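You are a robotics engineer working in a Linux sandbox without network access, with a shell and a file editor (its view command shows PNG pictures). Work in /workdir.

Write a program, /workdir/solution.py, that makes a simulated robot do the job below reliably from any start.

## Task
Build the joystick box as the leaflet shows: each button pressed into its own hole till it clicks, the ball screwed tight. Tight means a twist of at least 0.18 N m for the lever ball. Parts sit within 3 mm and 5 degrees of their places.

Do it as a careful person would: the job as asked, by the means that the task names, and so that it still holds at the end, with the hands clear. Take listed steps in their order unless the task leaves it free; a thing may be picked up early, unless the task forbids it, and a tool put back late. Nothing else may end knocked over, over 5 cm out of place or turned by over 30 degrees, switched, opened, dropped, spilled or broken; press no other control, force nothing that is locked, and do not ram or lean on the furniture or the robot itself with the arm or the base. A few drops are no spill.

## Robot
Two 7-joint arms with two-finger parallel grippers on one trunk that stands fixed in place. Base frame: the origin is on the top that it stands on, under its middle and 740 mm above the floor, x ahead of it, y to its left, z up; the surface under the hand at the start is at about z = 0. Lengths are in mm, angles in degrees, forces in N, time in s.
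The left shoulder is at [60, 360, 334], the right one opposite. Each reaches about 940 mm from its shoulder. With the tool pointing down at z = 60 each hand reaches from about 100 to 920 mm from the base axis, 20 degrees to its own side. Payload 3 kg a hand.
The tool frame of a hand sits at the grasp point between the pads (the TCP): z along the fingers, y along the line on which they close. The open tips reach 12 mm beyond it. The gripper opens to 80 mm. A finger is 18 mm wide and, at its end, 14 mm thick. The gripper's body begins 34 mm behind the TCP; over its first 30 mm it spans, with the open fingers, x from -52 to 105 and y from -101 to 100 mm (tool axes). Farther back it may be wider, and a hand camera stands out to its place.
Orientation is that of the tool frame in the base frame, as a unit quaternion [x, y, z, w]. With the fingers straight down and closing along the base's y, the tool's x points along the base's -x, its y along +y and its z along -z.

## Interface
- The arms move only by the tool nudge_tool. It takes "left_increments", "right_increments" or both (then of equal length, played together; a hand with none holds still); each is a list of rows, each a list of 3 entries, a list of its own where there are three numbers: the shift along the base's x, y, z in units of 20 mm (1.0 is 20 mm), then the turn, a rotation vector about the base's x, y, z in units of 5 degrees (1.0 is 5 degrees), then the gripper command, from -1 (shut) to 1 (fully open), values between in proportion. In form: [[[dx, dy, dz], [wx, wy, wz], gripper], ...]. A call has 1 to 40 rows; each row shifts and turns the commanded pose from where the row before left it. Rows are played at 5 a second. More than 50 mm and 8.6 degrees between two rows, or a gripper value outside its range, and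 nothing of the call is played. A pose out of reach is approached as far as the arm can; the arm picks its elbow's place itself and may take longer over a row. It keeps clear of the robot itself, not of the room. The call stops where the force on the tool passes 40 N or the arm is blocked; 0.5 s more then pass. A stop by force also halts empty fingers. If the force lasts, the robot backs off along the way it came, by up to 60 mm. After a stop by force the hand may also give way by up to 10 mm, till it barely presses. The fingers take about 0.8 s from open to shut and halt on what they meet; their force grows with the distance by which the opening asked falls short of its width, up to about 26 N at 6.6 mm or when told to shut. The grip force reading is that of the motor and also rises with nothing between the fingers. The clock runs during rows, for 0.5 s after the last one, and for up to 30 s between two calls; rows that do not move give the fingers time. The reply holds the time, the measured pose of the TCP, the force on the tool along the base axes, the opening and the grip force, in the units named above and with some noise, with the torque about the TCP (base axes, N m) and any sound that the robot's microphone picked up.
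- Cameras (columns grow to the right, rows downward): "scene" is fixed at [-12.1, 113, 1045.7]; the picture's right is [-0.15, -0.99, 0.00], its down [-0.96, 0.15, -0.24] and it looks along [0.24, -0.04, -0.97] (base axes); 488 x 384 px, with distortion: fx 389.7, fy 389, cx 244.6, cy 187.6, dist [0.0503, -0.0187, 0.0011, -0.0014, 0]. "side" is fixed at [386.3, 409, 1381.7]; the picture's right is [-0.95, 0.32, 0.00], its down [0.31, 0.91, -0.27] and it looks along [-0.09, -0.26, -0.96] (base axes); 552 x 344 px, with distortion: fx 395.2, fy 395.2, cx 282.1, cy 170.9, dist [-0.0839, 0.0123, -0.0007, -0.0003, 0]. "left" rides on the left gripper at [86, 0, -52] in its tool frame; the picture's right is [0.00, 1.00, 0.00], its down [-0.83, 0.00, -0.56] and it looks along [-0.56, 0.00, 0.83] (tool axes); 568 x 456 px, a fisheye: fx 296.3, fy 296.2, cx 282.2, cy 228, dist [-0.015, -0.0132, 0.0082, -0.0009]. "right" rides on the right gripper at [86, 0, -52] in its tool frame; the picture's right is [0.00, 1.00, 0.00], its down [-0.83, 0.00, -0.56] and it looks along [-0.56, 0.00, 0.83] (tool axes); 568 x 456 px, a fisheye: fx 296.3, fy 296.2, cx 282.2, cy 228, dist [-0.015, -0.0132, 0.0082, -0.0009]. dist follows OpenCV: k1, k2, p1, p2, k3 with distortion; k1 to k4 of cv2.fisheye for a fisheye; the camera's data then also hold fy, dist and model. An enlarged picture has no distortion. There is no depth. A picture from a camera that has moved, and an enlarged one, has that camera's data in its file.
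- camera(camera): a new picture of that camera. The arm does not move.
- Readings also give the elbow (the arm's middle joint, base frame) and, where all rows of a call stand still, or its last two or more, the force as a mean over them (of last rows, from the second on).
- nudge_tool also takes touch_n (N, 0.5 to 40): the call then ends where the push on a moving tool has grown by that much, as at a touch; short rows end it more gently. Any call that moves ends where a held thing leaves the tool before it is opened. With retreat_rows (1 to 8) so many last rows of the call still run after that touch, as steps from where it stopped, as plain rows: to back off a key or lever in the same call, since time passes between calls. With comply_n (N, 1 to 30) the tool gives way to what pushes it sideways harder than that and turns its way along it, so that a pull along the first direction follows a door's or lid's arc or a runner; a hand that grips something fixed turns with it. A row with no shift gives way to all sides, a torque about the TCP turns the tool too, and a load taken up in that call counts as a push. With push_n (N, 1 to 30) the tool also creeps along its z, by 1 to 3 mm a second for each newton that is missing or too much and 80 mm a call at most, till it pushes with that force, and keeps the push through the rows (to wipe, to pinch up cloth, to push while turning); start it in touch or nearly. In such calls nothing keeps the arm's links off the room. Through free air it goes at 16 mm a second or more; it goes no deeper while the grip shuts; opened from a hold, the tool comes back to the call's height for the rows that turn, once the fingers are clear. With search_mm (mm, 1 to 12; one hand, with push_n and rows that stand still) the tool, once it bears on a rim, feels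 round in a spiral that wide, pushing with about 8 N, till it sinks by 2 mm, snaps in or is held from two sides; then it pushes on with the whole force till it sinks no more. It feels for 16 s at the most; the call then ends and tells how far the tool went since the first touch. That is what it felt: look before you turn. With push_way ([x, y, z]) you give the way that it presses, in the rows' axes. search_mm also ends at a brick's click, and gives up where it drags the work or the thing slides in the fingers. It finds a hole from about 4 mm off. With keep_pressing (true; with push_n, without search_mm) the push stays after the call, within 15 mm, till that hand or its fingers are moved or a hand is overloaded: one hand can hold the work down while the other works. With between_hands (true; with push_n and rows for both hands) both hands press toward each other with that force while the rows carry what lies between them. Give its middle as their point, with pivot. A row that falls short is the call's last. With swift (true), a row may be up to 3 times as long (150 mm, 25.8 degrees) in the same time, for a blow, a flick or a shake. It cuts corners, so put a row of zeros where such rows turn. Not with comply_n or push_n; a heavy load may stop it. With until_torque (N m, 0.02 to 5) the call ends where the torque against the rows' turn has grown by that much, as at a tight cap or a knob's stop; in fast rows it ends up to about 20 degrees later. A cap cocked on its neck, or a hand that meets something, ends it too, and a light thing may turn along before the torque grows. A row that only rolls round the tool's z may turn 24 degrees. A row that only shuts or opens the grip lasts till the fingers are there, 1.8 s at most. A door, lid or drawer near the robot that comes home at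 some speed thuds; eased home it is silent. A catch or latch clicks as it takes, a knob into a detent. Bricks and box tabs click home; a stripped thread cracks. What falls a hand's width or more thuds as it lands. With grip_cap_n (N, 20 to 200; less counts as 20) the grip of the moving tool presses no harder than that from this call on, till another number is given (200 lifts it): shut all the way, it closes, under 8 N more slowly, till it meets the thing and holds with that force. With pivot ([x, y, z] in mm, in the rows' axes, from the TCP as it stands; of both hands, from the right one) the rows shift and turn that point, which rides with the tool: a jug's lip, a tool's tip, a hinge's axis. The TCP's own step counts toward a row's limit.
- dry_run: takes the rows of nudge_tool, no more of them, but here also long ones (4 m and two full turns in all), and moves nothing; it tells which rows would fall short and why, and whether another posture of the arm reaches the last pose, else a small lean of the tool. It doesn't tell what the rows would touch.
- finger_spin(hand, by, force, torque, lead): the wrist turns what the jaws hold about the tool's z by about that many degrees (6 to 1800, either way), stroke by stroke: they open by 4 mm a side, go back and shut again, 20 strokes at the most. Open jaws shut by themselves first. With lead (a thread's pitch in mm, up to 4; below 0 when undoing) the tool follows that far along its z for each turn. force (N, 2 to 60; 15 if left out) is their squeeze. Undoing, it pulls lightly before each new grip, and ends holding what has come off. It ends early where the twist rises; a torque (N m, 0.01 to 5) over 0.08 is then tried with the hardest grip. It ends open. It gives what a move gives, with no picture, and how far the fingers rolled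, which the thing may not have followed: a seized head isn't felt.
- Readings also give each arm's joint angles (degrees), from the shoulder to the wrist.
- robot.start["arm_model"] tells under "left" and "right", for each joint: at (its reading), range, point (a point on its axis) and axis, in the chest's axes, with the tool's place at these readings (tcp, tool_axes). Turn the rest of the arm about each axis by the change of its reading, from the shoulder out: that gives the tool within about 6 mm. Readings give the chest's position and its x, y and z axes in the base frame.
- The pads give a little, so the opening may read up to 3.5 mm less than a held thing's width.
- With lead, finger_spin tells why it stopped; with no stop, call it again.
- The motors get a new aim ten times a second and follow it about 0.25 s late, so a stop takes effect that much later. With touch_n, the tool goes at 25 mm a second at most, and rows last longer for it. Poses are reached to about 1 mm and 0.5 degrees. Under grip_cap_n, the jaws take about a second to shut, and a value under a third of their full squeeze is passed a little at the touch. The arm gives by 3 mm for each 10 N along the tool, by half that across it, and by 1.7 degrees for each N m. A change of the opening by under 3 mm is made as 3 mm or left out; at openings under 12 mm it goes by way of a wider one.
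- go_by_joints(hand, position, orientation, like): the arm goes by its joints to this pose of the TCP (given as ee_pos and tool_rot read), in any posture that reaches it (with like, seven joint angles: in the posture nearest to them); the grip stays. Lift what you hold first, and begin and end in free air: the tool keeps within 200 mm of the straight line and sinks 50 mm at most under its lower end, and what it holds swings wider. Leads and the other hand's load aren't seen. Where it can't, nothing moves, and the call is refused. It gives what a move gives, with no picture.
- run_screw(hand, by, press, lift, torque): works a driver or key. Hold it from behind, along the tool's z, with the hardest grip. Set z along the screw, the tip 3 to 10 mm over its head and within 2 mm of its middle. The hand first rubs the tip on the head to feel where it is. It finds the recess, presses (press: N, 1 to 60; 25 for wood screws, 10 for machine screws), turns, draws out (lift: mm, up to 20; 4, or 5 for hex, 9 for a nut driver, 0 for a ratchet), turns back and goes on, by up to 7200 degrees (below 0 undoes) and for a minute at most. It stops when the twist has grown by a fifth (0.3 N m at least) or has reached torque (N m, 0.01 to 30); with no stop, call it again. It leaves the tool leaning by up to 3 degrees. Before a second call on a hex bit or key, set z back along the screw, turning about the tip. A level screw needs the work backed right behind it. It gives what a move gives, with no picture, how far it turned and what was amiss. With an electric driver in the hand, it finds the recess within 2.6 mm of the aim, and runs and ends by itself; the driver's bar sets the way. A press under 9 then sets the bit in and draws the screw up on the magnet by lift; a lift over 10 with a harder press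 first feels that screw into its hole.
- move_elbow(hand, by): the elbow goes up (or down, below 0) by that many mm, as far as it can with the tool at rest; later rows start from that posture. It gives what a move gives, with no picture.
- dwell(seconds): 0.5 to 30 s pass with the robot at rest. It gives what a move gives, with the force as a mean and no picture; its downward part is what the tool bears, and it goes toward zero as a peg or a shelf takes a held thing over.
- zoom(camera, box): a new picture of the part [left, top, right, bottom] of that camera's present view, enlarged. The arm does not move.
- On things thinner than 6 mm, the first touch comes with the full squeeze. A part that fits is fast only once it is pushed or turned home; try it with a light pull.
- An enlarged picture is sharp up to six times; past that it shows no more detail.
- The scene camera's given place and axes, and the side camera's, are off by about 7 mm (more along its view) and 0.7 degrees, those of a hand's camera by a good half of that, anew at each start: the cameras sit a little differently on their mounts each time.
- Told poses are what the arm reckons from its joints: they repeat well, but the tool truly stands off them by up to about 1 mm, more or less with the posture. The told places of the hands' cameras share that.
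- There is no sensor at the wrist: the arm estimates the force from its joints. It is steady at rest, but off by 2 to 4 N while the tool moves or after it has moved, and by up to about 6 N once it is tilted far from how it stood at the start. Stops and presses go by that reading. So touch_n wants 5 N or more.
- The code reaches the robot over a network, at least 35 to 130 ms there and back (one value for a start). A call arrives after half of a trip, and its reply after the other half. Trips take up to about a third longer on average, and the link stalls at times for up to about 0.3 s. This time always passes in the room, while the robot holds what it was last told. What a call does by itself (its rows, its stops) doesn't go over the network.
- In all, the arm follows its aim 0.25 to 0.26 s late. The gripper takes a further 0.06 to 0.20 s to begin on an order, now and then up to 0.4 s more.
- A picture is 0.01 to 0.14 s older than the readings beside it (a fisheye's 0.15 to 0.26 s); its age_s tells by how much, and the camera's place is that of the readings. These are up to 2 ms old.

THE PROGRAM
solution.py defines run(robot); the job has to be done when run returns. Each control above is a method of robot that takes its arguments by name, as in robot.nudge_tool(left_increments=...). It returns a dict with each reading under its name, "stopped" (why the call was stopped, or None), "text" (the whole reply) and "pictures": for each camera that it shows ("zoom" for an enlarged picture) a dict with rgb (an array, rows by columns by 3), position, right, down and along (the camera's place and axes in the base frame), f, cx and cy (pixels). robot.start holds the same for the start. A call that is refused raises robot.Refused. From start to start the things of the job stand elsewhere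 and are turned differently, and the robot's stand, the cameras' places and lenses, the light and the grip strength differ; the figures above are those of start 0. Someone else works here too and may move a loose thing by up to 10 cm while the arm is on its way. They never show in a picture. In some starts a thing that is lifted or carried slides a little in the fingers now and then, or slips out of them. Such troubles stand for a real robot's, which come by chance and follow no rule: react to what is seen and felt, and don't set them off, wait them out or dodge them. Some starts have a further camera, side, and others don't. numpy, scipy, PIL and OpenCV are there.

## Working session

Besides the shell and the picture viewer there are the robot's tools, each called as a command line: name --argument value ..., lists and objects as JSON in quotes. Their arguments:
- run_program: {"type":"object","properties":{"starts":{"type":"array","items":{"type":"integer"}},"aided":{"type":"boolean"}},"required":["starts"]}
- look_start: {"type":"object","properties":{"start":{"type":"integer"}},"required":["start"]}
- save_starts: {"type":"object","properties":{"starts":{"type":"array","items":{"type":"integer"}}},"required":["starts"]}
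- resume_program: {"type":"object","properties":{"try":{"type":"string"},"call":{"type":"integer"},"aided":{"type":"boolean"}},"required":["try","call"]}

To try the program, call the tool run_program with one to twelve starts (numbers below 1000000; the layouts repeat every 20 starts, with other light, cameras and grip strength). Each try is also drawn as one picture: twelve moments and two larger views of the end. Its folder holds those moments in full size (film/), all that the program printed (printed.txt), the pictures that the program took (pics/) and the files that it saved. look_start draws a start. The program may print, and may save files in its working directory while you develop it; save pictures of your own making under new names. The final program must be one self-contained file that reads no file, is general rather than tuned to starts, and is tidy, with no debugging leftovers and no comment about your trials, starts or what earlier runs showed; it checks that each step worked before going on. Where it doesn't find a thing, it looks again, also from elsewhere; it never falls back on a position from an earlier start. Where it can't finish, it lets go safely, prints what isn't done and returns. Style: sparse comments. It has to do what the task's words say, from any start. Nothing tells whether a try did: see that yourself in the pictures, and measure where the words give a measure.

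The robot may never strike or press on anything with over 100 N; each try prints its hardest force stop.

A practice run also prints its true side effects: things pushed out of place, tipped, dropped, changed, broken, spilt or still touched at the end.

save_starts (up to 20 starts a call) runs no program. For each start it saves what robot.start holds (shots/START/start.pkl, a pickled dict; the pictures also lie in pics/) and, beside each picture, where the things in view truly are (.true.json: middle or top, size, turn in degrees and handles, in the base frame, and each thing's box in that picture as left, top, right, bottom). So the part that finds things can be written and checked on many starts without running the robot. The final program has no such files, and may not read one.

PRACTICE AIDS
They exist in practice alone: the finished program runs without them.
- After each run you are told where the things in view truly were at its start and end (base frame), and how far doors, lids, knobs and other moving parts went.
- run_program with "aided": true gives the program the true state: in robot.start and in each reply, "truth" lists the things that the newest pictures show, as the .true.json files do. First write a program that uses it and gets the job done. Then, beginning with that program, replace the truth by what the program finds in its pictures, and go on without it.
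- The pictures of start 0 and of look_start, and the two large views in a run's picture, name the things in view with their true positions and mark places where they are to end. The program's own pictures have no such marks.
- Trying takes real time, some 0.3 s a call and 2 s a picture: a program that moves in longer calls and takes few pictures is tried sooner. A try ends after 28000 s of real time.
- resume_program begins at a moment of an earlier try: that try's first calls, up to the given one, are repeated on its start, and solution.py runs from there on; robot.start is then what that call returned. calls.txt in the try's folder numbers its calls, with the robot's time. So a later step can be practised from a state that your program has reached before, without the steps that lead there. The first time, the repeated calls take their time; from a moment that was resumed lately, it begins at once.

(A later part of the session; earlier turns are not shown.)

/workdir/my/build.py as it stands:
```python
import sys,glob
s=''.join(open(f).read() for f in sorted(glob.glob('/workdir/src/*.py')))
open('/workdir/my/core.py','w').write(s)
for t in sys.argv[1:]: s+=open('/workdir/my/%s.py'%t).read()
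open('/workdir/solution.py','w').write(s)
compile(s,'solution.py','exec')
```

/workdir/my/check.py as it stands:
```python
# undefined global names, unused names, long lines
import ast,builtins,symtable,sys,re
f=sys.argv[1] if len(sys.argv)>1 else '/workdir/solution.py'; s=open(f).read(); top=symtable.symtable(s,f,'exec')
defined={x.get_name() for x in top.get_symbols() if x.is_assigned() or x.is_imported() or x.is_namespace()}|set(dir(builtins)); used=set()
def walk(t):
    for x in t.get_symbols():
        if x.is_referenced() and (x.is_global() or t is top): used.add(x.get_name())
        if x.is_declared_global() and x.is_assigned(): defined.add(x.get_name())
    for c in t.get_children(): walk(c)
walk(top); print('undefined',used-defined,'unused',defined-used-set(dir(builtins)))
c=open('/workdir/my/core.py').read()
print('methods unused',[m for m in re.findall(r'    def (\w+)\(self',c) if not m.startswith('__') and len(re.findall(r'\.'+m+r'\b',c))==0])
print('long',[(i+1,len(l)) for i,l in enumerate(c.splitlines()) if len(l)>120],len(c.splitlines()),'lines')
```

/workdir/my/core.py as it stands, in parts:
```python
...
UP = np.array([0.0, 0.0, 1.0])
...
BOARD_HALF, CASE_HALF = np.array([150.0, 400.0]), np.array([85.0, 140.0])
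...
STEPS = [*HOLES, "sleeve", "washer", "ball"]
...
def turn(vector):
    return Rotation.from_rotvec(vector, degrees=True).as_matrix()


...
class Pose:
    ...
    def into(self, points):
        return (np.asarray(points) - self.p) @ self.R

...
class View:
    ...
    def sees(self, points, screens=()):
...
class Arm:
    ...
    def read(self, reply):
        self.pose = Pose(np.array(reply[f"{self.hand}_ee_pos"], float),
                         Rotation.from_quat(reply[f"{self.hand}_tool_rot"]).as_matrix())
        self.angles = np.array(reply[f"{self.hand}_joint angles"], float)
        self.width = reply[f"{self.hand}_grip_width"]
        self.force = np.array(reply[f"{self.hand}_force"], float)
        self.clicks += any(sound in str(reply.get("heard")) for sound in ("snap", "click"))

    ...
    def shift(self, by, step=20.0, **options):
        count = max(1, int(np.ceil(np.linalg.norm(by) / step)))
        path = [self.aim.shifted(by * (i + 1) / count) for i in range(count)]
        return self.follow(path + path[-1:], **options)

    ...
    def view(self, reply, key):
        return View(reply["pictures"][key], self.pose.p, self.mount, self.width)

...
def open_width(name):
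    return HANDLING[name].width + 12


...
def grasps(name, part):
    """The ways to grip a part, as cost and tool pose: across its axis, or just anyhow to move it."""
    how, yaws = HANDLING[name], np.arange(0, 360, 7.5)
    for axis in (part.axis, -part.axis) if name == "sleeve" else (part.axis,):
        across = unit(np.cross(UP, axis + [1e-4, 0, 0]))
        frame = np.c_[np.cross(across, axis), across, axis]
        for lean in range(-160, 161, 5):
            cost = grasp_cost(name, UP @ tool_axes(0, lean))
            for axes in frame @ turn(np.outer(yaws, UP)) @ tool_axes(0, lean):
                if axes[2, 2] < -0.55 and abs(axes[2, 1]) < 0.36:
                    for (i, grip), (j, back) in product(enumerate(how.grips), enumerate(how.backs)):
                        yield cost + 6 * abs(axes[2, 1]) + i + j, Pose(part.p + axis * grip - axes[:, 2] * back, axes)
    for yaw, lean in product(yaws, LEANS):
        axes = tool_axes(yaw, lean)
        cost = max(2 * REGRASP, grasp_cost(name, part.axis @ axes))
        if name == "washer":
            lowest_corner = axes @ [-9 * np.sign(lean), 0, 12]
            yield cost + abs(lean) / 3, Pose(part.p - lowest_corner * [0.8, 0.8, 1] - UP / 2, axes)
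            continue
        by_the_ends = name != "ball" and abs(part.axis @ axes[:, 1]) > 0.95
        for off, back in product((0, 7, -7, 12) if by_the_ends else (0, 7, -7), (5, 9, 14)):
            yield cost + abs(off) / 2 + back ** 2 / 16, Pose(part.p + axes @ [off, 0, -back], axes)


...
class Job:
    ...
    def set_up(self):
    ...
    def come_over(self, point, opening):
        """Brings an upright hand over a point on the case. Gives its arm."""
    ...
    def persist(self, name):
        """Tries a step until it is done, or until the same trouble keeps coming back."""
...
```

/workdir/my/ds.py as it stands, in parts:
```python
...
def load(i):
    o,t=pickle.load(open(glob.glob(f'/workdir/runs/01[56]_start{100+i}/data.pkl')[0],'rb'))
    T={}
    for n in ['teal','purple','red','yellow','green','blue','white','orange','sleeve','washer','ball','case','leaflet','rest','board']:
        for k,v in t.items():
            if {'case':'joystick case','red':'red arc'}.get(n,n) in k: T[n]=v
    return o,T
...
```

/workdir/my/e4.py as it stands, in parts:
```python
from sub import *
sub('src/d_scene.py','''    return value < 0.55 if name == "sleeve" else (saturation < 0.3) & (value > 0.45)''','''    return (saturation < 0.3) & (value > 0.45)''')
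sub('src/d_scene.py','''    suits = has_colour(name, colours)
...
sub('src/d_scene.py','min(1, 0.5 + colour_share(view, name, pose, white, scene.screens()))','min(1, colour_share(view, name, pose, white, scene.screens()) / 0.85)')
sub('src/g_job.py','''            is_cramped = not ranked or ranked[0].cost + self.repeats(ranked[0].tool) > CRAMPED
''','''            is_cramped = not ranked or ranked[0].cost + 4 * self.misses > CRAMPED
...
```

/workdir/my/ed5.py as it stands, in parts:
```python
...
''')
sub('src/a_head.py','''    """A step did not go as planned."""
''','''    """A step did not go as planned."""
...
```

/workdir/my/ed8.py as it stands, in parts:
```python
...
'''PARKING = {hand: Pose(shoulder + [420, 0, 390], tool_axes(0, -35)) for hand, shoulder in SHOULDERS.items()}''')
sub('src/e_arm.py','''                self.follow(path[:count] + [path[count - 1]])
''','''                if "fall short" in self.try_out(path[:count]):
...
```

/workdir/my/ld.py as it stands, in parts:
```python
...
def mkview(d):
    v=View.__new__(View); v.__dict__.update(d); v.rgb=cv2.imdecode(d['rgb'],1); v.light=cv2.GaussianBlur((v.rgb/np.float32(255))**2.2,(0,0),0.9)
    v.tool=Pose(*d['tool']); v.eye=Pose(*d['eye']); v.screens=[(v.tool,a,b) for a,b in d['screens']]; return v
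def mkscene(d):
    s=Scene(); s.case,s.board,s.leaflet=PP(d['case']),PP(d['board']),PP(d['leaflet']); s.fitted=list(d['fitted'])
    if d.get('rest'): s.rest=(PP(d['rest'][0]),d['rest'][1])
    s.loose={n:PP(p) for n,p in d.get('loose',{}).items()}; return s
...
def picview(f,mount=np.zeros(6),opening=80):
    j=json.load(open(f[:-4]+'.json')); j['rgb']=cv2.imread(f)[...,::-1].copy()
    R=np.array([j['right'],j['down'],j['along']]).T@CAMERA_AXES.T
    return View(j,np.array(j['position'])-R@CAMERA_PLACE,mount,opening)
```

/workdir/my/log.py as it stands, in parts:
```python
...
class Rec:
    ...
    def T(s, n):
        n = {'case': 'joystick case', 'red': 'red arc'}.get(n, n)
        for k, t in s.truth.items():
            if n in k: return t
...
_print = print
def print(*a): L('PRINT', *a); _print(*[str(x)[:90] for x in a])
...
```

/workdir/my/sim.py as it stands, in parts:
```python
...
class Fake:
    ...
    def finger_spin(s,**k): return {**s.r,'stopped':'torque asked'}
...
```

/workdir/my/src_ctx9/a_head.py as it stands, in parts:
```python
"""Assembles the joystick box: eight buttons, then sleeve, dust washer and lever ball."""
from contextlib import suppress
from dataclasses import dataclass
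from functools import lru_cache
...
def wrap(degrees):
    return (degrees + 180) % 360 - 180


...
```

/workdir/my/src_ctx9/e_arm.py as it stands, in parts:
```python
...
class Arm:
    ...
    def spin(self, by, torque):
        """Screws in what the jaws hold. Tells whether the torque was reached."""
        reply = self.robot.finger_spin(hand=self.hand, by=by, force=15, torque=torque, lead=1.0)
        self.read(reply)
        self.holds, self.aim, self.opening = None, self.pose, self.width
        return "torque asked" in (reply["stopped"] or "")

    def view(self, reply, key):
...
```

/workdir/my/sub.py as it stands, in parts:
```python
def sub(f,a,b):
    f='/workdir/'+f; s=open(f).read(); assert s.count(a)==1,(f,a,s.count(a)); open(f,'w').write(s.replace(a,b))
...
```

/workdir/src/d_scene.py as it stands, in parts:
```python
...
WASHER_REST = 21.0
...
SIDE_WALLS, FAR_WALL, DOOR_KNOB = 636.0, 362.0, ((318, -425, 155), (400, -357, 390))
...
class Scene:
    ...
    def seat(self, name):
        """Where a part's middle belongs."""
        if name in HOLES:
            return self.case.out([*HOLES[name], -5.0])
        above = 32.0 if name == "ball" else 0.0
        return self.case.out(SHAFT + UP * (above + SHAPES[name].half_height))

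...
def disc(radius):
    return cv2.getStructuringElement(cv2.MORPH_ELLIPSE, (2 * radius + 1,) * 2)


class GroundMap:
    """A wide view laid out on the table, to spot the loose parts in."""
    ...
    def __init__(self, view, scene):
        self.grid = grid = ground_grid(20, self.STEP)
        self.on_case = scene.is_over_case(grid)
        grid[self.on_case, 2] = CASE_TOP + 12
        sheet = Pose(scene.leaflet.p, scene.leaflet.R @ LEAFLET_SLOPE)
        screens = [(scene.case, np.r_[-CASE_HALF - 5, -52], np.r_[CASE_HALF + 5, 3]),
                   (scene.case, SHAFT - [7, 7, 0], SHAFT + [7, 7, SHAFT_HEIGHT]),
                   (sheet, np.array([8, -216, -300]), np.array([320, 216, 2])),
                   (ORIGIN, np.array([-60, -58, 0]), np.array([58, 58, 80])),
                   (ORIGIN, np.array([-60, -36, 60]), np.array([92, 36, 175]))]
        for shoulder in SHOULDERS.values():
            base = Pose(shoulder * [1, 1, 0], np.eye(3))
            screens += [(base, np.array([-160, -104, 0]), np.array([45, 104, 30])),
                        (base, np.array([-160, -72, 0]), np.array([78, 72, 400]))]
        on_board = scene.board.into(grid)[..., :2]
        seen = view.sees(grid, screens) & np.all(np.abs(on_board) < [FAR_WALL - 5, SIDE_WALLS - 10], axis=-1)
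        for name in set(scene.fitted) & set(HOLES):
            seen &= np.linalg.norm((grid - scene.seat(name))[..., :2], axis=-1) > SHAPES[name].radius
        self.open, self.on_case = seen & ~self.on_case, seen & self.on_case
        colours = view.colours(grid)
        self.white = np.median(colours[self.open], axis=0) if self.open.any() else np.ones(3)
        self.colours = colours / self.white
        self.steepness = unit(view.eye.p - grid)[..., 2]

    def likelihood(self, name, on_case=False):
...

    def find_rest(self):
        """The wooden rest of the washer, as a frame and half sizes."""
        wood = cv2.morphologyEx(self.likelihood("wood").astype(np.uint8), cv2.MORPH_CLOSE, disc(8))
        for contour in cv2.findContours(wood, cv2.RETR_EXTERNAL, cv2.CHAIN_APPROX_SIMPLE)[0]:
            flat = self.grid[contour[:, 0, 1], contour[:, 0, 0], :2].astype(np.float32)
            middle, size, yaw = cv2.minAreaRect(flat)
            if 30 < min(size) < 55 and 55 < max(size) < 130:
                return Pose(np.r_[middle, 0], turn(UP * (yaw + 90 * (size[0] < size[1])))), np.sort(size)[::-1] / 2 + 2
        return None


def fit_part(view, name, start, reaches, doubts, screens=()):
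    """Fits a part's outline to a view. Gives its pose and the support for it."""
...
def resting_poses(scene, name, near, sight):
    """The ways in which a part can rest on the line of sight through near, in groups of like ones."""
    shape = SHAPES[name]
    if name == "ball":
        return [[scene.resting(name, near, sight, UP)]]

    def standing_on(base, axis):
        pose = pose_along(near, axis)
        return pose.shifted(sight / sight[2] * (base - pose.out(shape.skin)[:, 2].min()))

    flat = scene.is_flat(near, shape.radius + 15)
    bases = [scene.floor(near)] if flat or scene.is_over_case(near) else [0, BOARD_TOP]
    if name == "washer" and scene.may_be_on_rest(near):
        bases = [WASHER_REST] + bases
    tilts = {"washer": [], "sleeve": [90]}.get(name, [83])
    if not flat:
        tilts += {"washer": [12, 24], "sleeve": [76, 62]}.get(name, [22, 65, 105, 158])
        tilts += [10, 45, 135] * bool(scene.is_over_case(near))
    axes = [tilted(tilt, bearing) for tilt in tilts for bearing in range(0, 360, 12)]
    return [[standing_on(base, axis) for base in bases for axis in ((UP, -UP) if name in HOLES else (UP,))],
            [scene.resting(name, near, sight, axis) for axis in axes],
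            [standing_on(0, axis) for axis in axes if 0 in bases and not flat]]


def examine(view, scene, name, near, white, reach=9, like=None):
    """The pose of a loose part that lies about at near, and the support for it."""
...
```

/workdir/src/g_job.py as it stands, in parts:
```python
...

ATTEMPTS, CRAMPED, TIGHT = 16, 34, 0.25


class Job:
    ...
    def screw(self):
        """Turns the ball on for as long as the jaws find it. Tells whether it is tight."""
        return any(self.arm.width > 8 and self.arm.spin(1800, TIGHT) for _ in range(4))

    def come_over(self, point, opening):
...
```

```bash
cd /workdir/my && python3 - <<'E'
from sub import *
sub('src/d_scene.py','''    if name == "washer" and scene.may_be_on_rest(near):
        bases = [WASHER_REST] + bases
''','''    if name == "washer":
        bases = [WASHER_REST] + bases
''')
sub('src/d_scene.py','''    def find_rest(self):
        """The wooden rest of the washer, as a frame and half sizes."""
        wood = cv2.morphologyEx(self.likelihood("wood").astype(np.uint8), cv2.MORPH_CLOSE, disc(8))
        for contour in cv2.findContours(wood, cv2.RETR_EXTERNAL, cv2.CHAIN_APPROX_SIMPLE)[0]:
            flat = self.grid[contour[:, 0, 1], contour[:, 0, 0], :2].astype(np.float32)
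            middle, size, yaw = cv2.minAreaRect(flat)
            if 30 < min(size) < 55 and 55 < max(size) < 130:
                return Pose(np.r_[middle, 0], turn(UP * (yaw + 90 * (size[0] < size[1])))), np.sort(size)[::-1] / 2 + 2
        return None
''','''    def find_rest(self):
        """The wooden rest of the washer, as a frame and half sizes."""
        wood = (self.likelihood("wood") * self.on_board).astype(np.uint8)
        patches = cv2.morphologyEx(wood, cv2.MORPH_CLOSE, disc(8))
        for contour in cv2.findContours(patches, cv2.RETR_EXTERNAL, cv2.CHAIN_APPROX_SIMPLE)[0]:
            flat = self.grid[contour[:, 0, 1], contour[:, 0, 0], :2].astype(np.float32)
            middle, size, yaw = cv2.minAreaRect(flat)
            area = (cv2.fillPoly(np.zeros_like(wood), [contour], 1) & wood).sum() * self.STEP ** 2
            if 30 < min(size) < 55 and 70 < max(size) < 130 and area > 1800:
                return Pose(np.r_[middle, 0], turn(UP * (yaw + 90 * (size[0] < size[1])))), np.sort(size)[::-1] / 2 + 2
        return None
''')
sub('src/d_scene.py','''        on_board = scene.board.into(grid)[..., :2]
        seen = view.sees(grid, screens) & np.all(np.abs(on_board) < [FAR_WALL - 5, SIDE_WALLS - 10], axis=-1)
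''','''        from_middle = np.abs(scene.board.into(grid)[..., :2])
        self.on_board = np.all(from_middle < BOARD_HALF + 5, axis=-1)
        seen = view.sees(grid, screens) & np.all(from_middle < [FAR_WALL - 5, SIDE_WALLS - 10], axis=-1)
''')
E
python3 build.py log; python3 check.py; cat ld.py; ls -t | head -8; cat r2.py
```

```text
undefined set() unused {'button', 'collections'}
methods unused []
long [] 1832 lines
import pickle,glob,re,sys,numpy as np,cv2
import core; from core import *
np.set_printoptions(precision=2, suppress=True, linewidth=200)
PP=lambda t: t and Pose(*t)
def mkview(d):
    v=View.__new__(View); v.__dict__.update(d); v.rgb=cv2.imdecode(d['rgb'],1); v.light=cv2.GaussianBlur((v.rgb/np.float32(255))**2.2,(0,0),0.9)
    v.tool=Pose(*d['tool']); v.eye=Pose(*d['eye']); v.screens=[(v.tool,a,b) for a,b in d['screens']]; return v
def mkscene(d):
    s=Scene(); s.case,s.board,s.leaflet=PP(d['case']),PP(d['board']),PP(d['leaflet']); s.fitted=list(d['fitted'])
    if d.get('rest'): s.rest=(PP(d['rest'][0]),d['rest'][1])
    s.loose={n:PP(p) for n,p in d.get('loose',{}).items()}; return s
def draw(v,name,pose,im=None,k=1,col=(0,255,0)):
    im=cv2.resize(v.rgb,None,fx=k,fy=k,interpolation=cv2.INTER_CUBIC) if im is None else im
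    if pose is not None:
        e=SHAPES[name].outline(pose.into(v.eye.p))
        for x,y in (v.project(pose.out(e[:,:3]))+.5)*k-.5: cv2.circle(im,(int(round(x)),int(round(y))),1,col,-1)
    return im
def sheet(ims,path,cols=4,size=400):
    ims=[cv2.resize(i,(size,int(size*i.shape[0]/i.shape[1])),interpolation=cv2.INTER_AREA) for i in ims]; h=max(i.shape[0] for i in ims)
    ims=[np.pad(i,((0,h-i.shape[0]),(0,0),(0,0))) for i in ims]; ims+=[ims[0]*0]*(-len(ims)%cols)
    cv2.imwrite(path,np.vstack([np.hstack(ims[i:i+cols]) for i in range(0,len(ims),cols)])[...,::-1])
def dumps(*pre):
    for p in pre:
        for d in sorted(glob.glob(f'/workdir/runs/{p}*')):
            try: D=pickle.load(open(d+'/dump.pkl','rb'))
            except FileNotFoundError: continue
            for e in D: e['run']=d.split('/')[-1]; yield e
import json
CAMERA_PLACE,CAMERA_AXES=CAMERA.p,CAMERA.R
def picview(f,mount=np.zeros(6),opening=80):
    j=json.load(open(f[:-4]+'.json')); j['rgb']=cv2.imread(f)[...,::-1].copy()
    R=np.array([j['right'],j['down'],j['along']]).T@CAMERA_AXES.T
    return View(j,np.array(j['position'])-R@CAMERA_PLACE,mount,opening)
core.py
d18.py
d17.py
tight.py
d16.py
e4.py
d15.py
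d14.py
from st import *
from multiprocessing import Pool
E=pickle.load(open('/tmp/nf.pkl','rb'))
seen={}; K=[]
for e in E:
    k=(e['run'],e['name'],e['kind'],tuple(e['truth'][e['name']][0])); seen[k]=seen.get(k,0)+1
    if seen[k]<=3: K.append(e)
def one(e):
    n=e['name']; t,tilt=e['truth'][n]; sc=mkscene(e); sc.board.p[2]=9; v=mkview(e['view']); w=e['white'][e.get('arm',e['hand'])]
    near=e['like'][0] if e['kind']=='close' else e['near']
    p,s=examine(v,sc,n,near,w,17 if n=='white' else 9); a=angle(p.axis,UP)
    if n=='sleeve': a=min(a,180-a); tilt=min(tilt,180-tilt)
    return e['run'],e['n'],e['kind'],n,t,tilt,np.linalg.norm(p.p-t),abs(a-tilt),s
R=Pool(2).map(one,K); pickle.dump(R,open(f'/tmp/r2_{sys.argv[1]}.pkl','wb'))
for kind in ('close','ident'):
    Q=[r for r in R if r[2]==kind]; ok=lambda r: r[8]>=PROOF[r[3]]
    print(kind,len(Q),'good',sum(ok(r) and r[6]<3.5 and r[7]<12 for r in Q),'wrong',sum(ok(r) and not(r[6]<3.5 and r[7]<12) for r in Q),'very wrong',sum(ok(r) and r[6]>7 for r in Q),'unsure',sum(not ok(r) for r in Q),'median err %.2f'%np.median([r[6] for r in Q]))
if len(sys.argv)>2:
    for r,o in zip(R,pickle.load(open(f'/tmp/r2_{sys.argv[2]}.pkl','rb'))):
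        if abs(r[6]-o[6])>2 or (r[3]=='sleeve' and r[6]>3.5): print(r[0][:3],r[0][-3:],*r[1:6],'%.1f %.0f %.2f'%o[6:],'-> %.1f %.0f %.2f'%r[6:])
```

```bash
cd /workdir/my && cat d18.py; echo ------; cat d17.py; cat st.py
```

```text
from st import *
from multiprocessing import Pool
def one(d):
    try: e=pickle.load(open(d+'/dump.pkl','rb'))[0]
    except Exception: return []
    sc=mkscene(e); out=[]; M=[np.array([float(x) for x in re.search(r'mount \[([^\]]*)\]',l)[1].split()]) for l in open(d+'/log.txt') if ' mount ' in l and 'True' in l]
    if len(M)<2: return []
    fs=sorted((f for f in glob.glob(d+'/pics/*.png') if re.search(r'\d_(left|right)',f)),key=lambda f:int(f.split('/')[-1].split('_')[0]))
    for f in fs[2:10]:
        v=picview(f,M[0 if 'left' in f else 1]); g=GroundMap(v,sc); wood=g.likelihood('wood').astype(np.uint8)
        closed=cv2.morphologyEx(wood,cv2.MORPH_CLOSE,disc(8))
        for c in cv2.findContours(closed,cv2.RETR_EXTERNAL,cv2.CHAIN_APPROX_SIMPLE)[0]:
            flat=g.grid[c[:,0,1],c[:,0,0],:2].astype(np.float32); m,size,yaw=cv2.minAreaRect(flat)
            if 30<min(size)<55 and 55<max(size)<130:
                ins=cv2.drawContours(np.zeros_like(wood),[c],0,1,-1)>0; rel=np.array(m)-sc.board.p[:2]
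                out.append((d[-12:],f[-14:],np.linalg.norm(rel-[-50,260])<50,max(size),min(size),wood[ins].sum()*4,g.steepness[ins].mean(),np.all(np.abs(rel)<BOARD_HALF)))
    return out
D=sorted(glob.glob('/workdir/runs/03[3578]*')+glob.glob('/workdir/runs/04*'))
R=sum(Pool(2).map(one,D),[]); pickle.dump(R,open('/tmp/rest.pkl','wb'))
T=[r for r in R if r[2]]; print(len(D),len(T))
for k in (3,4,5,6): print(np.percentile([r[k] for r in T],[0,5,10,25,50,75,100]))
for r in R:
    if not r[2]: print(r[0],r[1],'%.0f %.0f %d %.2f'%r[3:7],r[7])
for lim in (1500,1800,2000,2200): print(lim,len({r[0] for r in T if r[5]>lim and r[3]>70}),len({r[0] for r in R}))
------
from st import *
S=pickle.load(open('/workdir/runs/041_start695/states.pkl','rb'))
for s in S[:3]: print(s['n'],s['rest'][0][0],heading(s['rest'][0][1][:,0]),s['rest'][1])
s,sc,arms=state('041_start695',0)
fs=sorted(f for f in glob.glob('/workdir/runs/041_start695/pics/*.png') if re.search('left|right',f)); print([f.split('/')[-1] for f in fs[:12]])
ims=[]
for f in fs[6:10]:
    h='left' if 'left' in f else 'right'; v=picview(f,s['arms'][h]['mount']); g=GroundMap(v,sc); r=g.find_rest(); print(f[-14:],r and (r[0].p,r[1]),g.white)
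    im=(np.clip(g.colours*0.7,0,1)*255).astype(np.uint8)*g.open[...,None]; w=g.likelihood('wood')>0; im2=im.copy(); im2[w]=(255,0,255); ims+=[im[::-1,::-1],im2[::-1,::-1]]
sheet(ims,'/tmp/h.png',2,750)
from ld import *
import types
START=pickle.load(open('/workdir/shots/0/start.pkl','rb'))
class R0: start=START; Refused=RuntimeError
def state(run,i):
    S=pickle.load(open(glob.glob(f'/workdir/runs/{run}*')[0]+'/states.pkl','rb'))
    if i is None:
        for k,s in enumerate(S): print(k,s['n'],s['why'][:70])
        return
    s=S[i]; sc=mkscene(s); arms={}
    for h,a in s['arms'].items():
        A=arms[h]=Arm(R0,h); A.angles=a['angles']; A.pose=A.aim=PP(a['pose']); A.holds=a['holds']; A.held=PP(a['held']); A.width=a['width']
    return s,sc,arms
```

```bash
cd /workdir/my && cat > d19.py <<'E'
from st import *
from multiprocessing import Pool
def one(d):
    try: D=pickle.load(open(d+'/dump.pkl','rb')); e=D[0]
    except Exception: return None
    sc=mkscene(e); M=[np.array([float(x) for x in re.search(r'mount \[([^\]]*)\]',l)[1].split()]) for l in open(d+'/log.txt') if ' mount ' in l and 'True' in l]
    if len(M)<2: return None
    fs=sorted((f for f in glob.glob(d+'/pics/*.png') if re.search(r'\d_(left|right)',f)),key=lambda f:int(f.split('/')[-1].split('_')[0]))
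    out=[]
    for f in fs[6:10]:
        r=GroundMap(picview(f,M[0 if 'left' in f else 1]),sc).find_rest()
        out.append('-' if r is None else 'ok' if np.linalg.norm(r[0].p[:2]-sc.board.p[:2]-[-50,260])<50 else 'FALSE')
    W=[]
    sc.board.p[2]=9
    for e in D:
        if e['kind'] in('close','ident') and e['name']=='washer':
            s2=mkscene(e); s2.board.p[2]=9; t=e['truth']['washer'][0]; near=e['like'][0] if e['kind']=='close' else e['near']
            p,s=examine(mkview(e['view']),s2,'washer',near,e['white'][e.get('arm',e['hand'])])
            W.append('%s z%.0f err %.1f sup %.2f'%(e['kind'],t[2],np.linalg.norm(p.p-t),s))
    return d[-12:],out,W
D=sorted(glob.glob('/workdir/runs/03[3578]*')+glob.glob('/workdir/runs/04*'))
for r in Pool(2).map(one,D):
    if r: print(r[0],*r[1],'|',' ; '.join(r[2][:5]))
E
time python3 d19.py
```

```text
033_start608 ok ok | close z22 err 0.3 sup 0.80
033_start609 ok ok | close z22 err 1.2 sup 0.81
033_start610 ok - ok ok | close z22 err 0.8 sup 0.76
033_start611 ok ok | close z22 err 0.2 sup 0.81
033_start612 ok ok | close z22 err 0.2 sup 0.80
033_start613 ok ok ok | close z22 err 0.8 sup 0.81
033_start614 ok ok | close z22 err 0.4 sup 0.83
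033_start616 ok ok ok ok | close z22 err 0.2 sup 0.76
033_start617 ok ok ok ok | ident z22 err 2.1 sup 0.83 ; close z22 err 0.6 sup 0.81
033_start619 ok ok | close z22 err 0.4 sup 0.81
035_start601 ok ok ok ok | ident z22 err 0.9 sup 0.95 ; close z22 err 0.5 sup 0.80
035_start613 ok ok | close z22 err 0.7 sup 0.82 ; close z10 err 0.4 sup 0.83
035_start622 ok ok | close z22 err 0.4 sup 0.84
035_start624 ok ok | close z22 err 0.7 sup 0.84
035_start625 ok ok ok - | ident z22 err 0.5 sup 0.94 ; close z22 err 0.6 sup 0.80 ; ident z12 err 2.0 sup 0.96 ; close z12 err 2.2 sup 0.59 ; ident z12 err 2.2 sup 0.59
035_start627 ok ok ok ok | close z22 err 1.3 sup 0.79
035_start634 ok ok ok ok | ident z22 err 0.1 sup 0.89 ; close z22 err 0.5 sup 0.79
035_start636 ok ok | close z22 err 0.9 sup 0.79
035_start637 ok ok | close z22 err 0.4 sup 0.84
035_start638 ok ok ok ok | close z22 err 0.3 sup 0.84
037_start660 ok ok - ok | ident z22 err 0.6 sup 0.91 ; ident z22 err 0.5 sup 0.91 ; ident z22 err 0.6 sup 0.91 ; ident z22 err 1.0 sup 0.91 ; ident z22 err 0.8 sup 0.91
037_start663 ok ok ok ok | ident z22 err 0.4 sup 0.93 ; ident z22 err 0.7 sup 0.94 ; ident z22 err 0.7 sup 0.93 ; ident z22 err 0.7 sup 0.94 ; ident z22 err 0.7 sup 0.93
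037_start666 ok ok ok - | ident z22 err 0.5 sup 0.87 ; ident z22 err 0.3 sup 0.86 ; ident z22 err 0.4 sup 0.85 ; ident z22 err 0.4 sup 0.87 ; ident z22 err 0.4 sup 0.86
037_start672 ok ok - ok | ident z22 err 0.9 sup 0.95 ; ident z22 err 0.9 sup 0.95 ; ident z22 err 0.7 sup 0.95 ; ident z22 err 1.1 sup 0.94 ; ident z22 err 0.5 sup 0.95
038_start680 ok ok ok ok | close z22 err 0.2 sup 0.78
038_start681 ok ok ok ok | ident z22 err 1.0 sup 0.94 ; ident z22 err 0.8 sup 0.94 ; ident z22 err 0.9 sup 0.94 ; ident z22 err 0.7 sup 0.93 ; close z22 err 0.4 sup 0.82
038_start682 ok ok | close z22 err 1.2 sup 0.80
038_start683 ok ok | close z22 err 0.3 sup 0.82
038_start684 ok ok ok ok | close z22 err 0.3 sup 0.84 ; close z10 err 0.8 sup 0.82 ; close z10 err 0.8 sup 0.81
038_start685 ok ok | close z22 err 0.5 sup 0.78
038_start686 ok ok ok ok | close z22 err 0.6 sup 0.79
038_start687 ok ok ok ok | close z22 err 0.9 sup 0.78
038_start688 ok ok ok ok | close z22 err 0.3 sup 0.84
038_start689 ok ok ok ok | ident z22 err 0.0 sup 0.82 ; close z22 err 1.1 sup 0.82
040_start690 ok ok - - | close z22 err 0.3 sup 0.85
040_start691 ok ok ok ok | close z22 err 0.3 sup 0.80 ; close z22 err 0.1 sup 0.80
040_start695 ok ok ok - | 
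041_start695 ok ok ok - | 
041_start715 ok ok - - | close z22 err 0.6 sup 0.84
041_start735 ok ok ok ok | close z22 err 0.4 sup 0.80
041_start755 ok ok ok ok | close z22 err 0.5 sup 0.80
041_start775 ok ok ok ok | close z22 err 0.1 sup 0.82
real	1m8.954s
user	1m46.068s
sys	0m2.388s
```

```bash
cd /workdir/my && cat > tight2.py <<'E'


# ---------------- development only: ladder of torques ----------------
TIGHT = 0.09
def work(s):
    s.set_up()
    for name in STEPS[-3:]:
        s.persist(name)
    middle = s.scene.seat('ball')
    a = s.come_over(middle, open_width('ball'))
    a.shift(middle - a.aim.p, 5, touch_n=10)
    def yaw():
        RB.camera(camera=a.hand); return RB.T('ball')['yaw'], RB.T('case')['yaw'], RB.T('ball')['centre'][2]
    _print(RB.T('ball'), yaw())
    for t in (0.09, 0.14, 0.18, 0.25, 0.25, 0.35, 0.5, 0.7, 1.0):
        r = RB.finger_spin(hand=a.hand, by=360, force=15, torque=t, lead=1.0); a.read(r); a.aim = a.pose; a.opening = a.width
        _print(t, yaw(), r.get('heard'), (r['stopped'] or '')[:150], [v for k, v in r.items() if 'rolled' in k])
    a.shift(UP * 55)
Job.work = work
E
python3 build.py log tight2 && python3 check.py
```

```text
undefined set() unused {'button', 'collections'}
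methods unused []
long [] 1832 lines
```

run_program --starts '[702,707,711]' --aided true

```text
start 702: the program ran to its end; ended at 564 s after 263 calls; force stops 0; side effects: none; picture: runs/042_start702/film.png
truly, at the start (base frame, mm): shaft sleeve middle [492.0, 142.0, 25.0], turned -13.0 degrees; dust washer middle [325.0, 311.0, 22.0], turned 90.0 degrees; large red arcade button middle [138.0, -215.0, 15.0], turned 88.0 degrees; large yellow arcade button middle [484.0, -222.0, 24.0], turned 144.0 degrees; large green arcade button middle [183.0, 151.0, 15.0], turned -155.0 degrees; large blue arcade button middle [383.0, -243.0, 24.0], turned -16.0 degrees; large white arcade button middle [229.0, -127.0, 24.0], turned 19.0 degrees; large orange arcade button middle [331.0, -392.0, 15.0], turned -38.0 degrees; small teal arcade button middle [349.0, -100.0, 24.0], turned -21.0 degrees; small purple arcade button middle [508.0, -119.0, 24.0], turned -158.0 degrees; lever ball middle [370.0, 455.0, 26.0], turned 135.0 degrees; joystick box leaflet middle [647.0, 78.0, 133.0], turned -90.0 degrees; peg rest middle [325.0, 345.0, 17.0], turned -90.0 degrees; joystick case middle [385.0, 85.0, 55.0], turned -90.0 degrees; grey project board middle [375.0, 85.0, 5.0], turned -90.0 degrees
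truly, at the end (base frame, mm): shaft sleeve middle [371.0, 171.0, 75.0], turned -48.0 degrees; dust washer middle [371.0, 170.0, 60.0], turned 91.0 degrees; large red arcade button middle [138.0, -215.0, 15.0], turned 88.0 degrees; large yellow arcade button middle [484.0, -222.0, 24.0], turned 144.0 degrees; large green arcade button middle [183.0, 151.0, 15.0], turned -155.0 degrees; large blue arcade button middle [383.0, -243.0, 24.0], turned -16.0 degrees; large white arcade button middle [229.0, -127.0, 24.0], turned 19.0 degrees; large orange arcade button middle [331.0, -392.0, 15.0], turned -38.0 degrees; small teal arcade button middle [349.0, -100.0, 24.0], turned -21.0 degrees; small purple arcade button middle [508.0, -119.0, 24.0], turned -158.0 degrees; lever ball middle [371.0, 171.0, 107.0], turned 78.0 degrees
{'name': 'lever ball', 'centre': [372.0, 171.0, 107.0], 'size': [35.0, 35.0, 33.0], 'yaw': 107.0, 'tilt': 0, 'foot_top_z': [91.0, 124.0]} (107.0, -90.0, 107.0)
0.09 (105.0, -90.0, 107.0) None the twist at the wrist rose to the torque asked for [0.0]
0.14 (104.0, -90.0, 107.0) None the twist at the wrist rose to the torque asked for [0.0]
0.18 (102.0, -90.0, 107.0) None the twist at the wrist rose to the torque asked for [1.0]
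0.25 (99.0, -90.0, 107.0) None the twist at the wrist rose to the torque asked for [2.0]
0.25 (97.0, -90.0, 107.0) None the twist at the wrist rose to the torque asked for [1.0]
0.35 (91.0, -90.0, 107.0) None the twist at the wrist rose to the torque asked for [31.0]
0.5 (87.0, -90.0, 107.0) None the twist at the wrist rose to the torque asked for [175.0]
0.7 (80.0, -90.0, 107.0) None the twist at the wrist rose to the torque asked for [217.0]
1.0 (78.0, -90.0, 107.0) None it turns too hard, or the strokes slip, at about 0.81 N m [144.0]

start 707: the program ran to its end; ended at 547 s after 262 calls; force stops 0; side effects: none; picture: runs/042_start707/film.png
truly, at the start (base frame, mm): shaft sleeve middle [480.0, 247.0, 25.0], turned -84.0 degrees; dust washer middle [325.0, 311.0, 22.0], turned 90.0 degrees; large red arcade button middle [194.0, -153.0, 16.0], turned -108.0 degrees; large yellow arcade button middle [283.0, -342.0, 15.0], turned 109.0 degrees; large green arcade button middle [235.0, 178.0, 24.0], turned -65.0 degrees; large blue arcade button middle [405.0, -232.0, 24.0], turned -5.0 degrees; large white arcade button middle [195.0, -259.0, 16.0], turned -105.0 degrees; large orange arcade button middle [353.0, -196.0, 24.0], turned 109.0 degrees; small teal arcade button middle [338.0, -340.0, 15.0], turned -40.0 degrees; small purple arcade button middle [487.0, -117.0, 24.0], turned 47.0 degrees; lever ball middle [365.0, 451.0, 26.0], turned -131.0 degrees; joystick box leaflet middle [641.0, 95.0, 133.0], turned -90.0 degrees; peg rest middle [325.0, 345.0, 17.0], turned -90.0 degrees; joystick case middle [385.0, 85.0, 55.0], turned -90.0 degrees; grey project board middle [375.0, 85.0, 5.0], turned -90.0 degrees
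truly, at the end (base frame, mm): shaft sleeve middle [373.0, 173.0, 75.0], turned -51.0 degrees; dust washer middle [373.0, 173.0, 60.0], turned 80.0 degrees; large red arcade button middle [194.0, -153.0, 16.0], turned -108.0 degrees; large yellow arcade button middle [283.0, -342.0, 15.0], turned 109.0 degrees; large green arcade button middle [235.0, 178.0, 24.0], turned -65.0 degrees; large blue arcade button middle [405.0, -232.0, 24.0], turned -5.0 degrees; large white arcade button middle [195.0, -259.0, 16.0], turned -105.0 degrees; large orange arcade button middle [353.0, -196.0, 24.0], turned 109.0 degrees; small teal arcade button middle [338.0, -340.0, 15.0], turned -40.0 degrees; small purple arcade button middle [487.0, -117.0, 24.0], turned 47.0 degrees; lever ball middle [373.0, 173.0, 107.0], turned 168.0 degrees
{'name': 'lever ball', 'centre': [372.0, 173.0, 107.0], 'size': [35.0, 35.0, 33.0], 'yaw': -160.0, 'tilt': 0, 'foot_top_z': [91.0, 124.0]} (-160.0, -90.0, 107.0)
0.09 (-166.0, -90.0, 107.0) None the twist at the wrist rose to the torque asked for [1.0]
0.14 (-167.0, -90.0, 107.0) None the twist at the wrist rose to the torque asked for [0.0]
0.18 (-168.0, -90.0, 107.0) None the twist at the wrist rose to the torque asked for [0.0]
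0.25 (-171.0, -90.0, 107.0) None the twist at the wrist rose to the torque asked for [1.0]
0.25 (-172.0, -90.0, 107.0) None the twist at the wrist rose to the torque asked for [0.0]
0.35 (-176.0, -90.0, 107.0) None the twist at the wrist rose to the torque asked for [1.0]
0.5 (178.0, -90.0, 107.0) None the twist at the wrist rose to the torque asked for [43.0]
0.7 (171.0, -90.0, 107.0) None the twist at the wrist rose to the torque asked for [241.0]
1.0 (168.0, -90.0, 107.0) None  [360.0]

start 711: the program ran to its end; ended at 581 s after 282 calls; force stops 0; side effects: none; picture: runs/042_start711/film.png
truly, at the start (base frame, mm): shaft sleeve middle [515.0, 357.0, 25.0], turned 125.0 degrees; dust washer middle [325.0, 361.0, 22.0], turned 90.0 degrees; large red arcade button middle [210.0, -162.0, 19.0], turned -20.0 degrees; large yellow arcade button middle [383.0, -74.0, 24.0], turned 44.0 degrees; large green arcade button middle [241.0, 110.0, 24.0], turned 155.0 degrees; large blue arcade button middle [402.0, -288.0, 16.0], turned -1.0 degrees; large white arcade button middle [294.0, -140.0, 24.0], turned -121.0 degrees; large orange arcade button middle [466.0, -224.0, 24.0], turned -128.0 degrees; small teal arcade button middle [471.0, -138.0, 24.0], turned -142.0 degrees; small purple arcade button middle [519.0, -82.0, 24.0], turned 90.0 degrees; lever ball middle [384.0, 408.0, 26.0], turned -30.0 degrees; joystick box leaflet middle [650.0, 135.0, 133.0], turned -90.0 degrees; joystick case middle [385.0, 135.0, 55.0], turned -90.0 degrees; peg rest middle [325.0, 395.0, 17.0], turned -90.0 degrees; grey project board middle [375.0, 135.0, 5.0], turned -90.0 degrees
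truly, at the end (base frame, mm): shaft sleeve middle [372.0, 223.0, 75.0], turned 119.0 degrees; dust washer middle [373.0, 223.0, 60.0], turned 102.0 degrees; large red arcade button middle [210.0, -162.0, 19.0], turned -20.0 degrees; large yellow arcade button middle [383.0, -74.0, 24.0], turned 44.0 degrees; large green arcade button middle [241.0, 110.0, 24.0], turned 155.0 degrees; large blue arcade button middle [402.0, -288.0, 16.0], turned -1.0 degrees; large white arcade button middle [294.0, -140.0, 24.0], turned -121.0 degrees; large orange arcade button middle [466.0, -224.0, 24.0], turned -128.0 degrees; small teal arcade button middle [471.0, -138.0, 24.0], turned -142.0 degrees; small purple arcade button middle [519.0, -82.0, 24.0], turned 90.0 degrees; lever ball middle [372.0, 224.0, 107.0], turned -59.0 degrees
the ball part is no longer where it was seen
{'name': 'lever ball', 'centre': [373.0, 223.0, 107.0], 'size': [35.0, 35.0, 33.0], 'yaw': -23.0, 'tilt': 0, 'foot_top_z': [91.0, 124.0]} (-23.0, -90.0, 107.0)
0.09 (-27.0, -90.0, 107.0) None the twist at the wrist rose to the torque asked for [0.0]
0.14 (-35.0, -90.0, 107.0) None the twist at the wrist rose to the torque asked for [1.0]
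0.18 (-37.0, -90.0, 107.0) None the twist at the wrist rose to the torque asked for [0.0]
0.25 (-39.0, -90.0, 107.0) None the twist at the wrist rose to the torque asked for [1.0]
0.25 (-40.0, -90.0, 107.0) None the twist at the wrist rose to the torque asked for [2.0]
0.35 (-42.0, -90.0, 107.0) None the twist at the wrist rose to the torque asked for [1.0]
0.5 (-50.0, -90.0, 107.0) None the twist at the wrist rose to the torque asked for [333.0]
0.7 (-58.0, -90.0, 107.0) None the twist at the wrist rose to the torque asked for [294.0]
1.0 (-59.0, -90.0, 107.0) None it turns too hard, or the strokes slip, at about 0.59 N m [230.0]
```

```bash
cd /workdir/my && python3 - <<'E'
from sub import *
sub('src/a_head.py','''from contextlib import suppress
''','''import re
from contextlib import suppress
''')
sub('src/e_arm.py','''        """Screws in what the jaws hold. Tells whether the torque was reached."""
''','''        """Screws in what the jaws hold. Gives the twist that stopped them, if one did."""
''')
sub('src/e_arm.py','''        return "torque asked" in (reply["stopped"] or "")
''','''        slip = re.search(r"at about ([\\d.]+) N m", reply["stopped"] or "")
        return float(slip[1]) if slip else torque * ("torque asked" in (reply["stopped"] or ""))
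''')
sub('src/g_job.py','''ATTEMPTS, CRAMPED, TIGHT = 16, 34, 0.25
''','''ATTEMPTS, CRAMPED = 16, 34
# N m, with a margin over 0.18 because the arm only estimates the twist.
TWIST_ASKED, TIGHT = 0.32, 0.26
''')
sub('src/g_job.py','''        """Turns the ball on for as long as the jaws find it. Tells whether it is tight."""
        return any(self.arm.width > 8 and self.arm.spin(1800, TIGHT) for _ in range(4))
''','''        """Turns the ball on for as long as the jaws find it. Tells whether it was felt tight twice running."""
        firm = 0
        for _ in range(6):
            if self.arm.width > 8 and firm < 2:
                firm = firm + 1 if self.arm.spin(1800, TWIST_ASKED) >= TIGHT else 0
        return firm == 2
''')
E
cat > tight3.py <<'E'


# ---------------- development only: how far the ball is past its seat ----------------
_work = Job.work
def work(s):
    _work(s)
    middle = s.scene.seat('ball')
    a = s.come_over(middle, open_width('ball'))
    a.shift(middle - a.aim.p, 5, touch_n=10)
    def yaw():
        RB.camera(camera=a.hand); return RB.T('ball')['yaw']
    y0 = yaw(); out = []
    for t in (0.5, 0.7):
        r = RB.finger_spin(hand=a.hand, by=360, force=15, torque=t, lead=1.0); a.read(r); a.aim = a.pose; a.opening = a.width
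        out.append((t, wrap(y0 - yaw()), r.get('heard'), (r['stopped'] or '')[-12:]))
    _print(out)
    a.shift(UP * 55)
Job.work = work
E
python3 build.py log && python3 check.py
```

```text
undefined set() unused {'collections', 'button'}
methods unused []
long [] 1840 lines
```

```bash
cd /workdir/my && python3 build.py log tight3 && python3 check.py
```

```text
undefined set() unused {'collections', 'button'}
methods unused []
long [] 1840 lines
```

```bash
cd /workdir && ls runs | tail -5 && tail -22 solution.py && python3 my/check.py
```

```text
041_start755
041_start775
042_start702
042_start707
042_start711
wrapf(G, 'find_ball_axis', lambda r, v, m, screens=(): screens and keep('hole', v, name='ball', near=m))
wrapf(Job, 'find_hole', lambda r, j: L('HOLE', j.arm.held.axis * 10, f'tilt {angle((j.arm.pose @ j.arm.held).axis, UP):.0f}', TR('ball')[1]))
wrapf(Job, 'come_before', lambda r, j, n, g: r and L('GRASP', n, f'{g.cost:.0f}'))
wrapf(Job, 'shove', lambda r, j, n: L('SHOVE', n, r, j.scene.loose[n].p, j.arm.pose.p, j.arm.pose.axis * 10))


# ---------------- development only: how far the ball is past its seat ----------------
_work = Job.work
def work(s):
    _work(s)
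    middle = s.scene.seat('ball')
    a = s.come_over(middle, open_width('ball'))
    a.shift(middle - a.aim.p, 5, touch_n=10)
    def yaw():
        RB.camera(camera=a.hand); return RB.T('ball')['yaw']
    y0 = yaw(); out = []
    for t in (0.5, 0.7):
        r = RB.finger_spin(hand=a.hand, by=360, force=15, torque=t, lead=1.0); a.read(r); a.aim = a.pose; a.opening = a.width
        out.append((t, wrap(y0 - yaw()), r.get('heard'), (r['stopped'] or '')[-12:]))
    _print(out)
    a.shift(UP * 55)
Job.work = work
undefined set() unused {'collections', 'button'}
methods unused []
long [] 1840 lines
```

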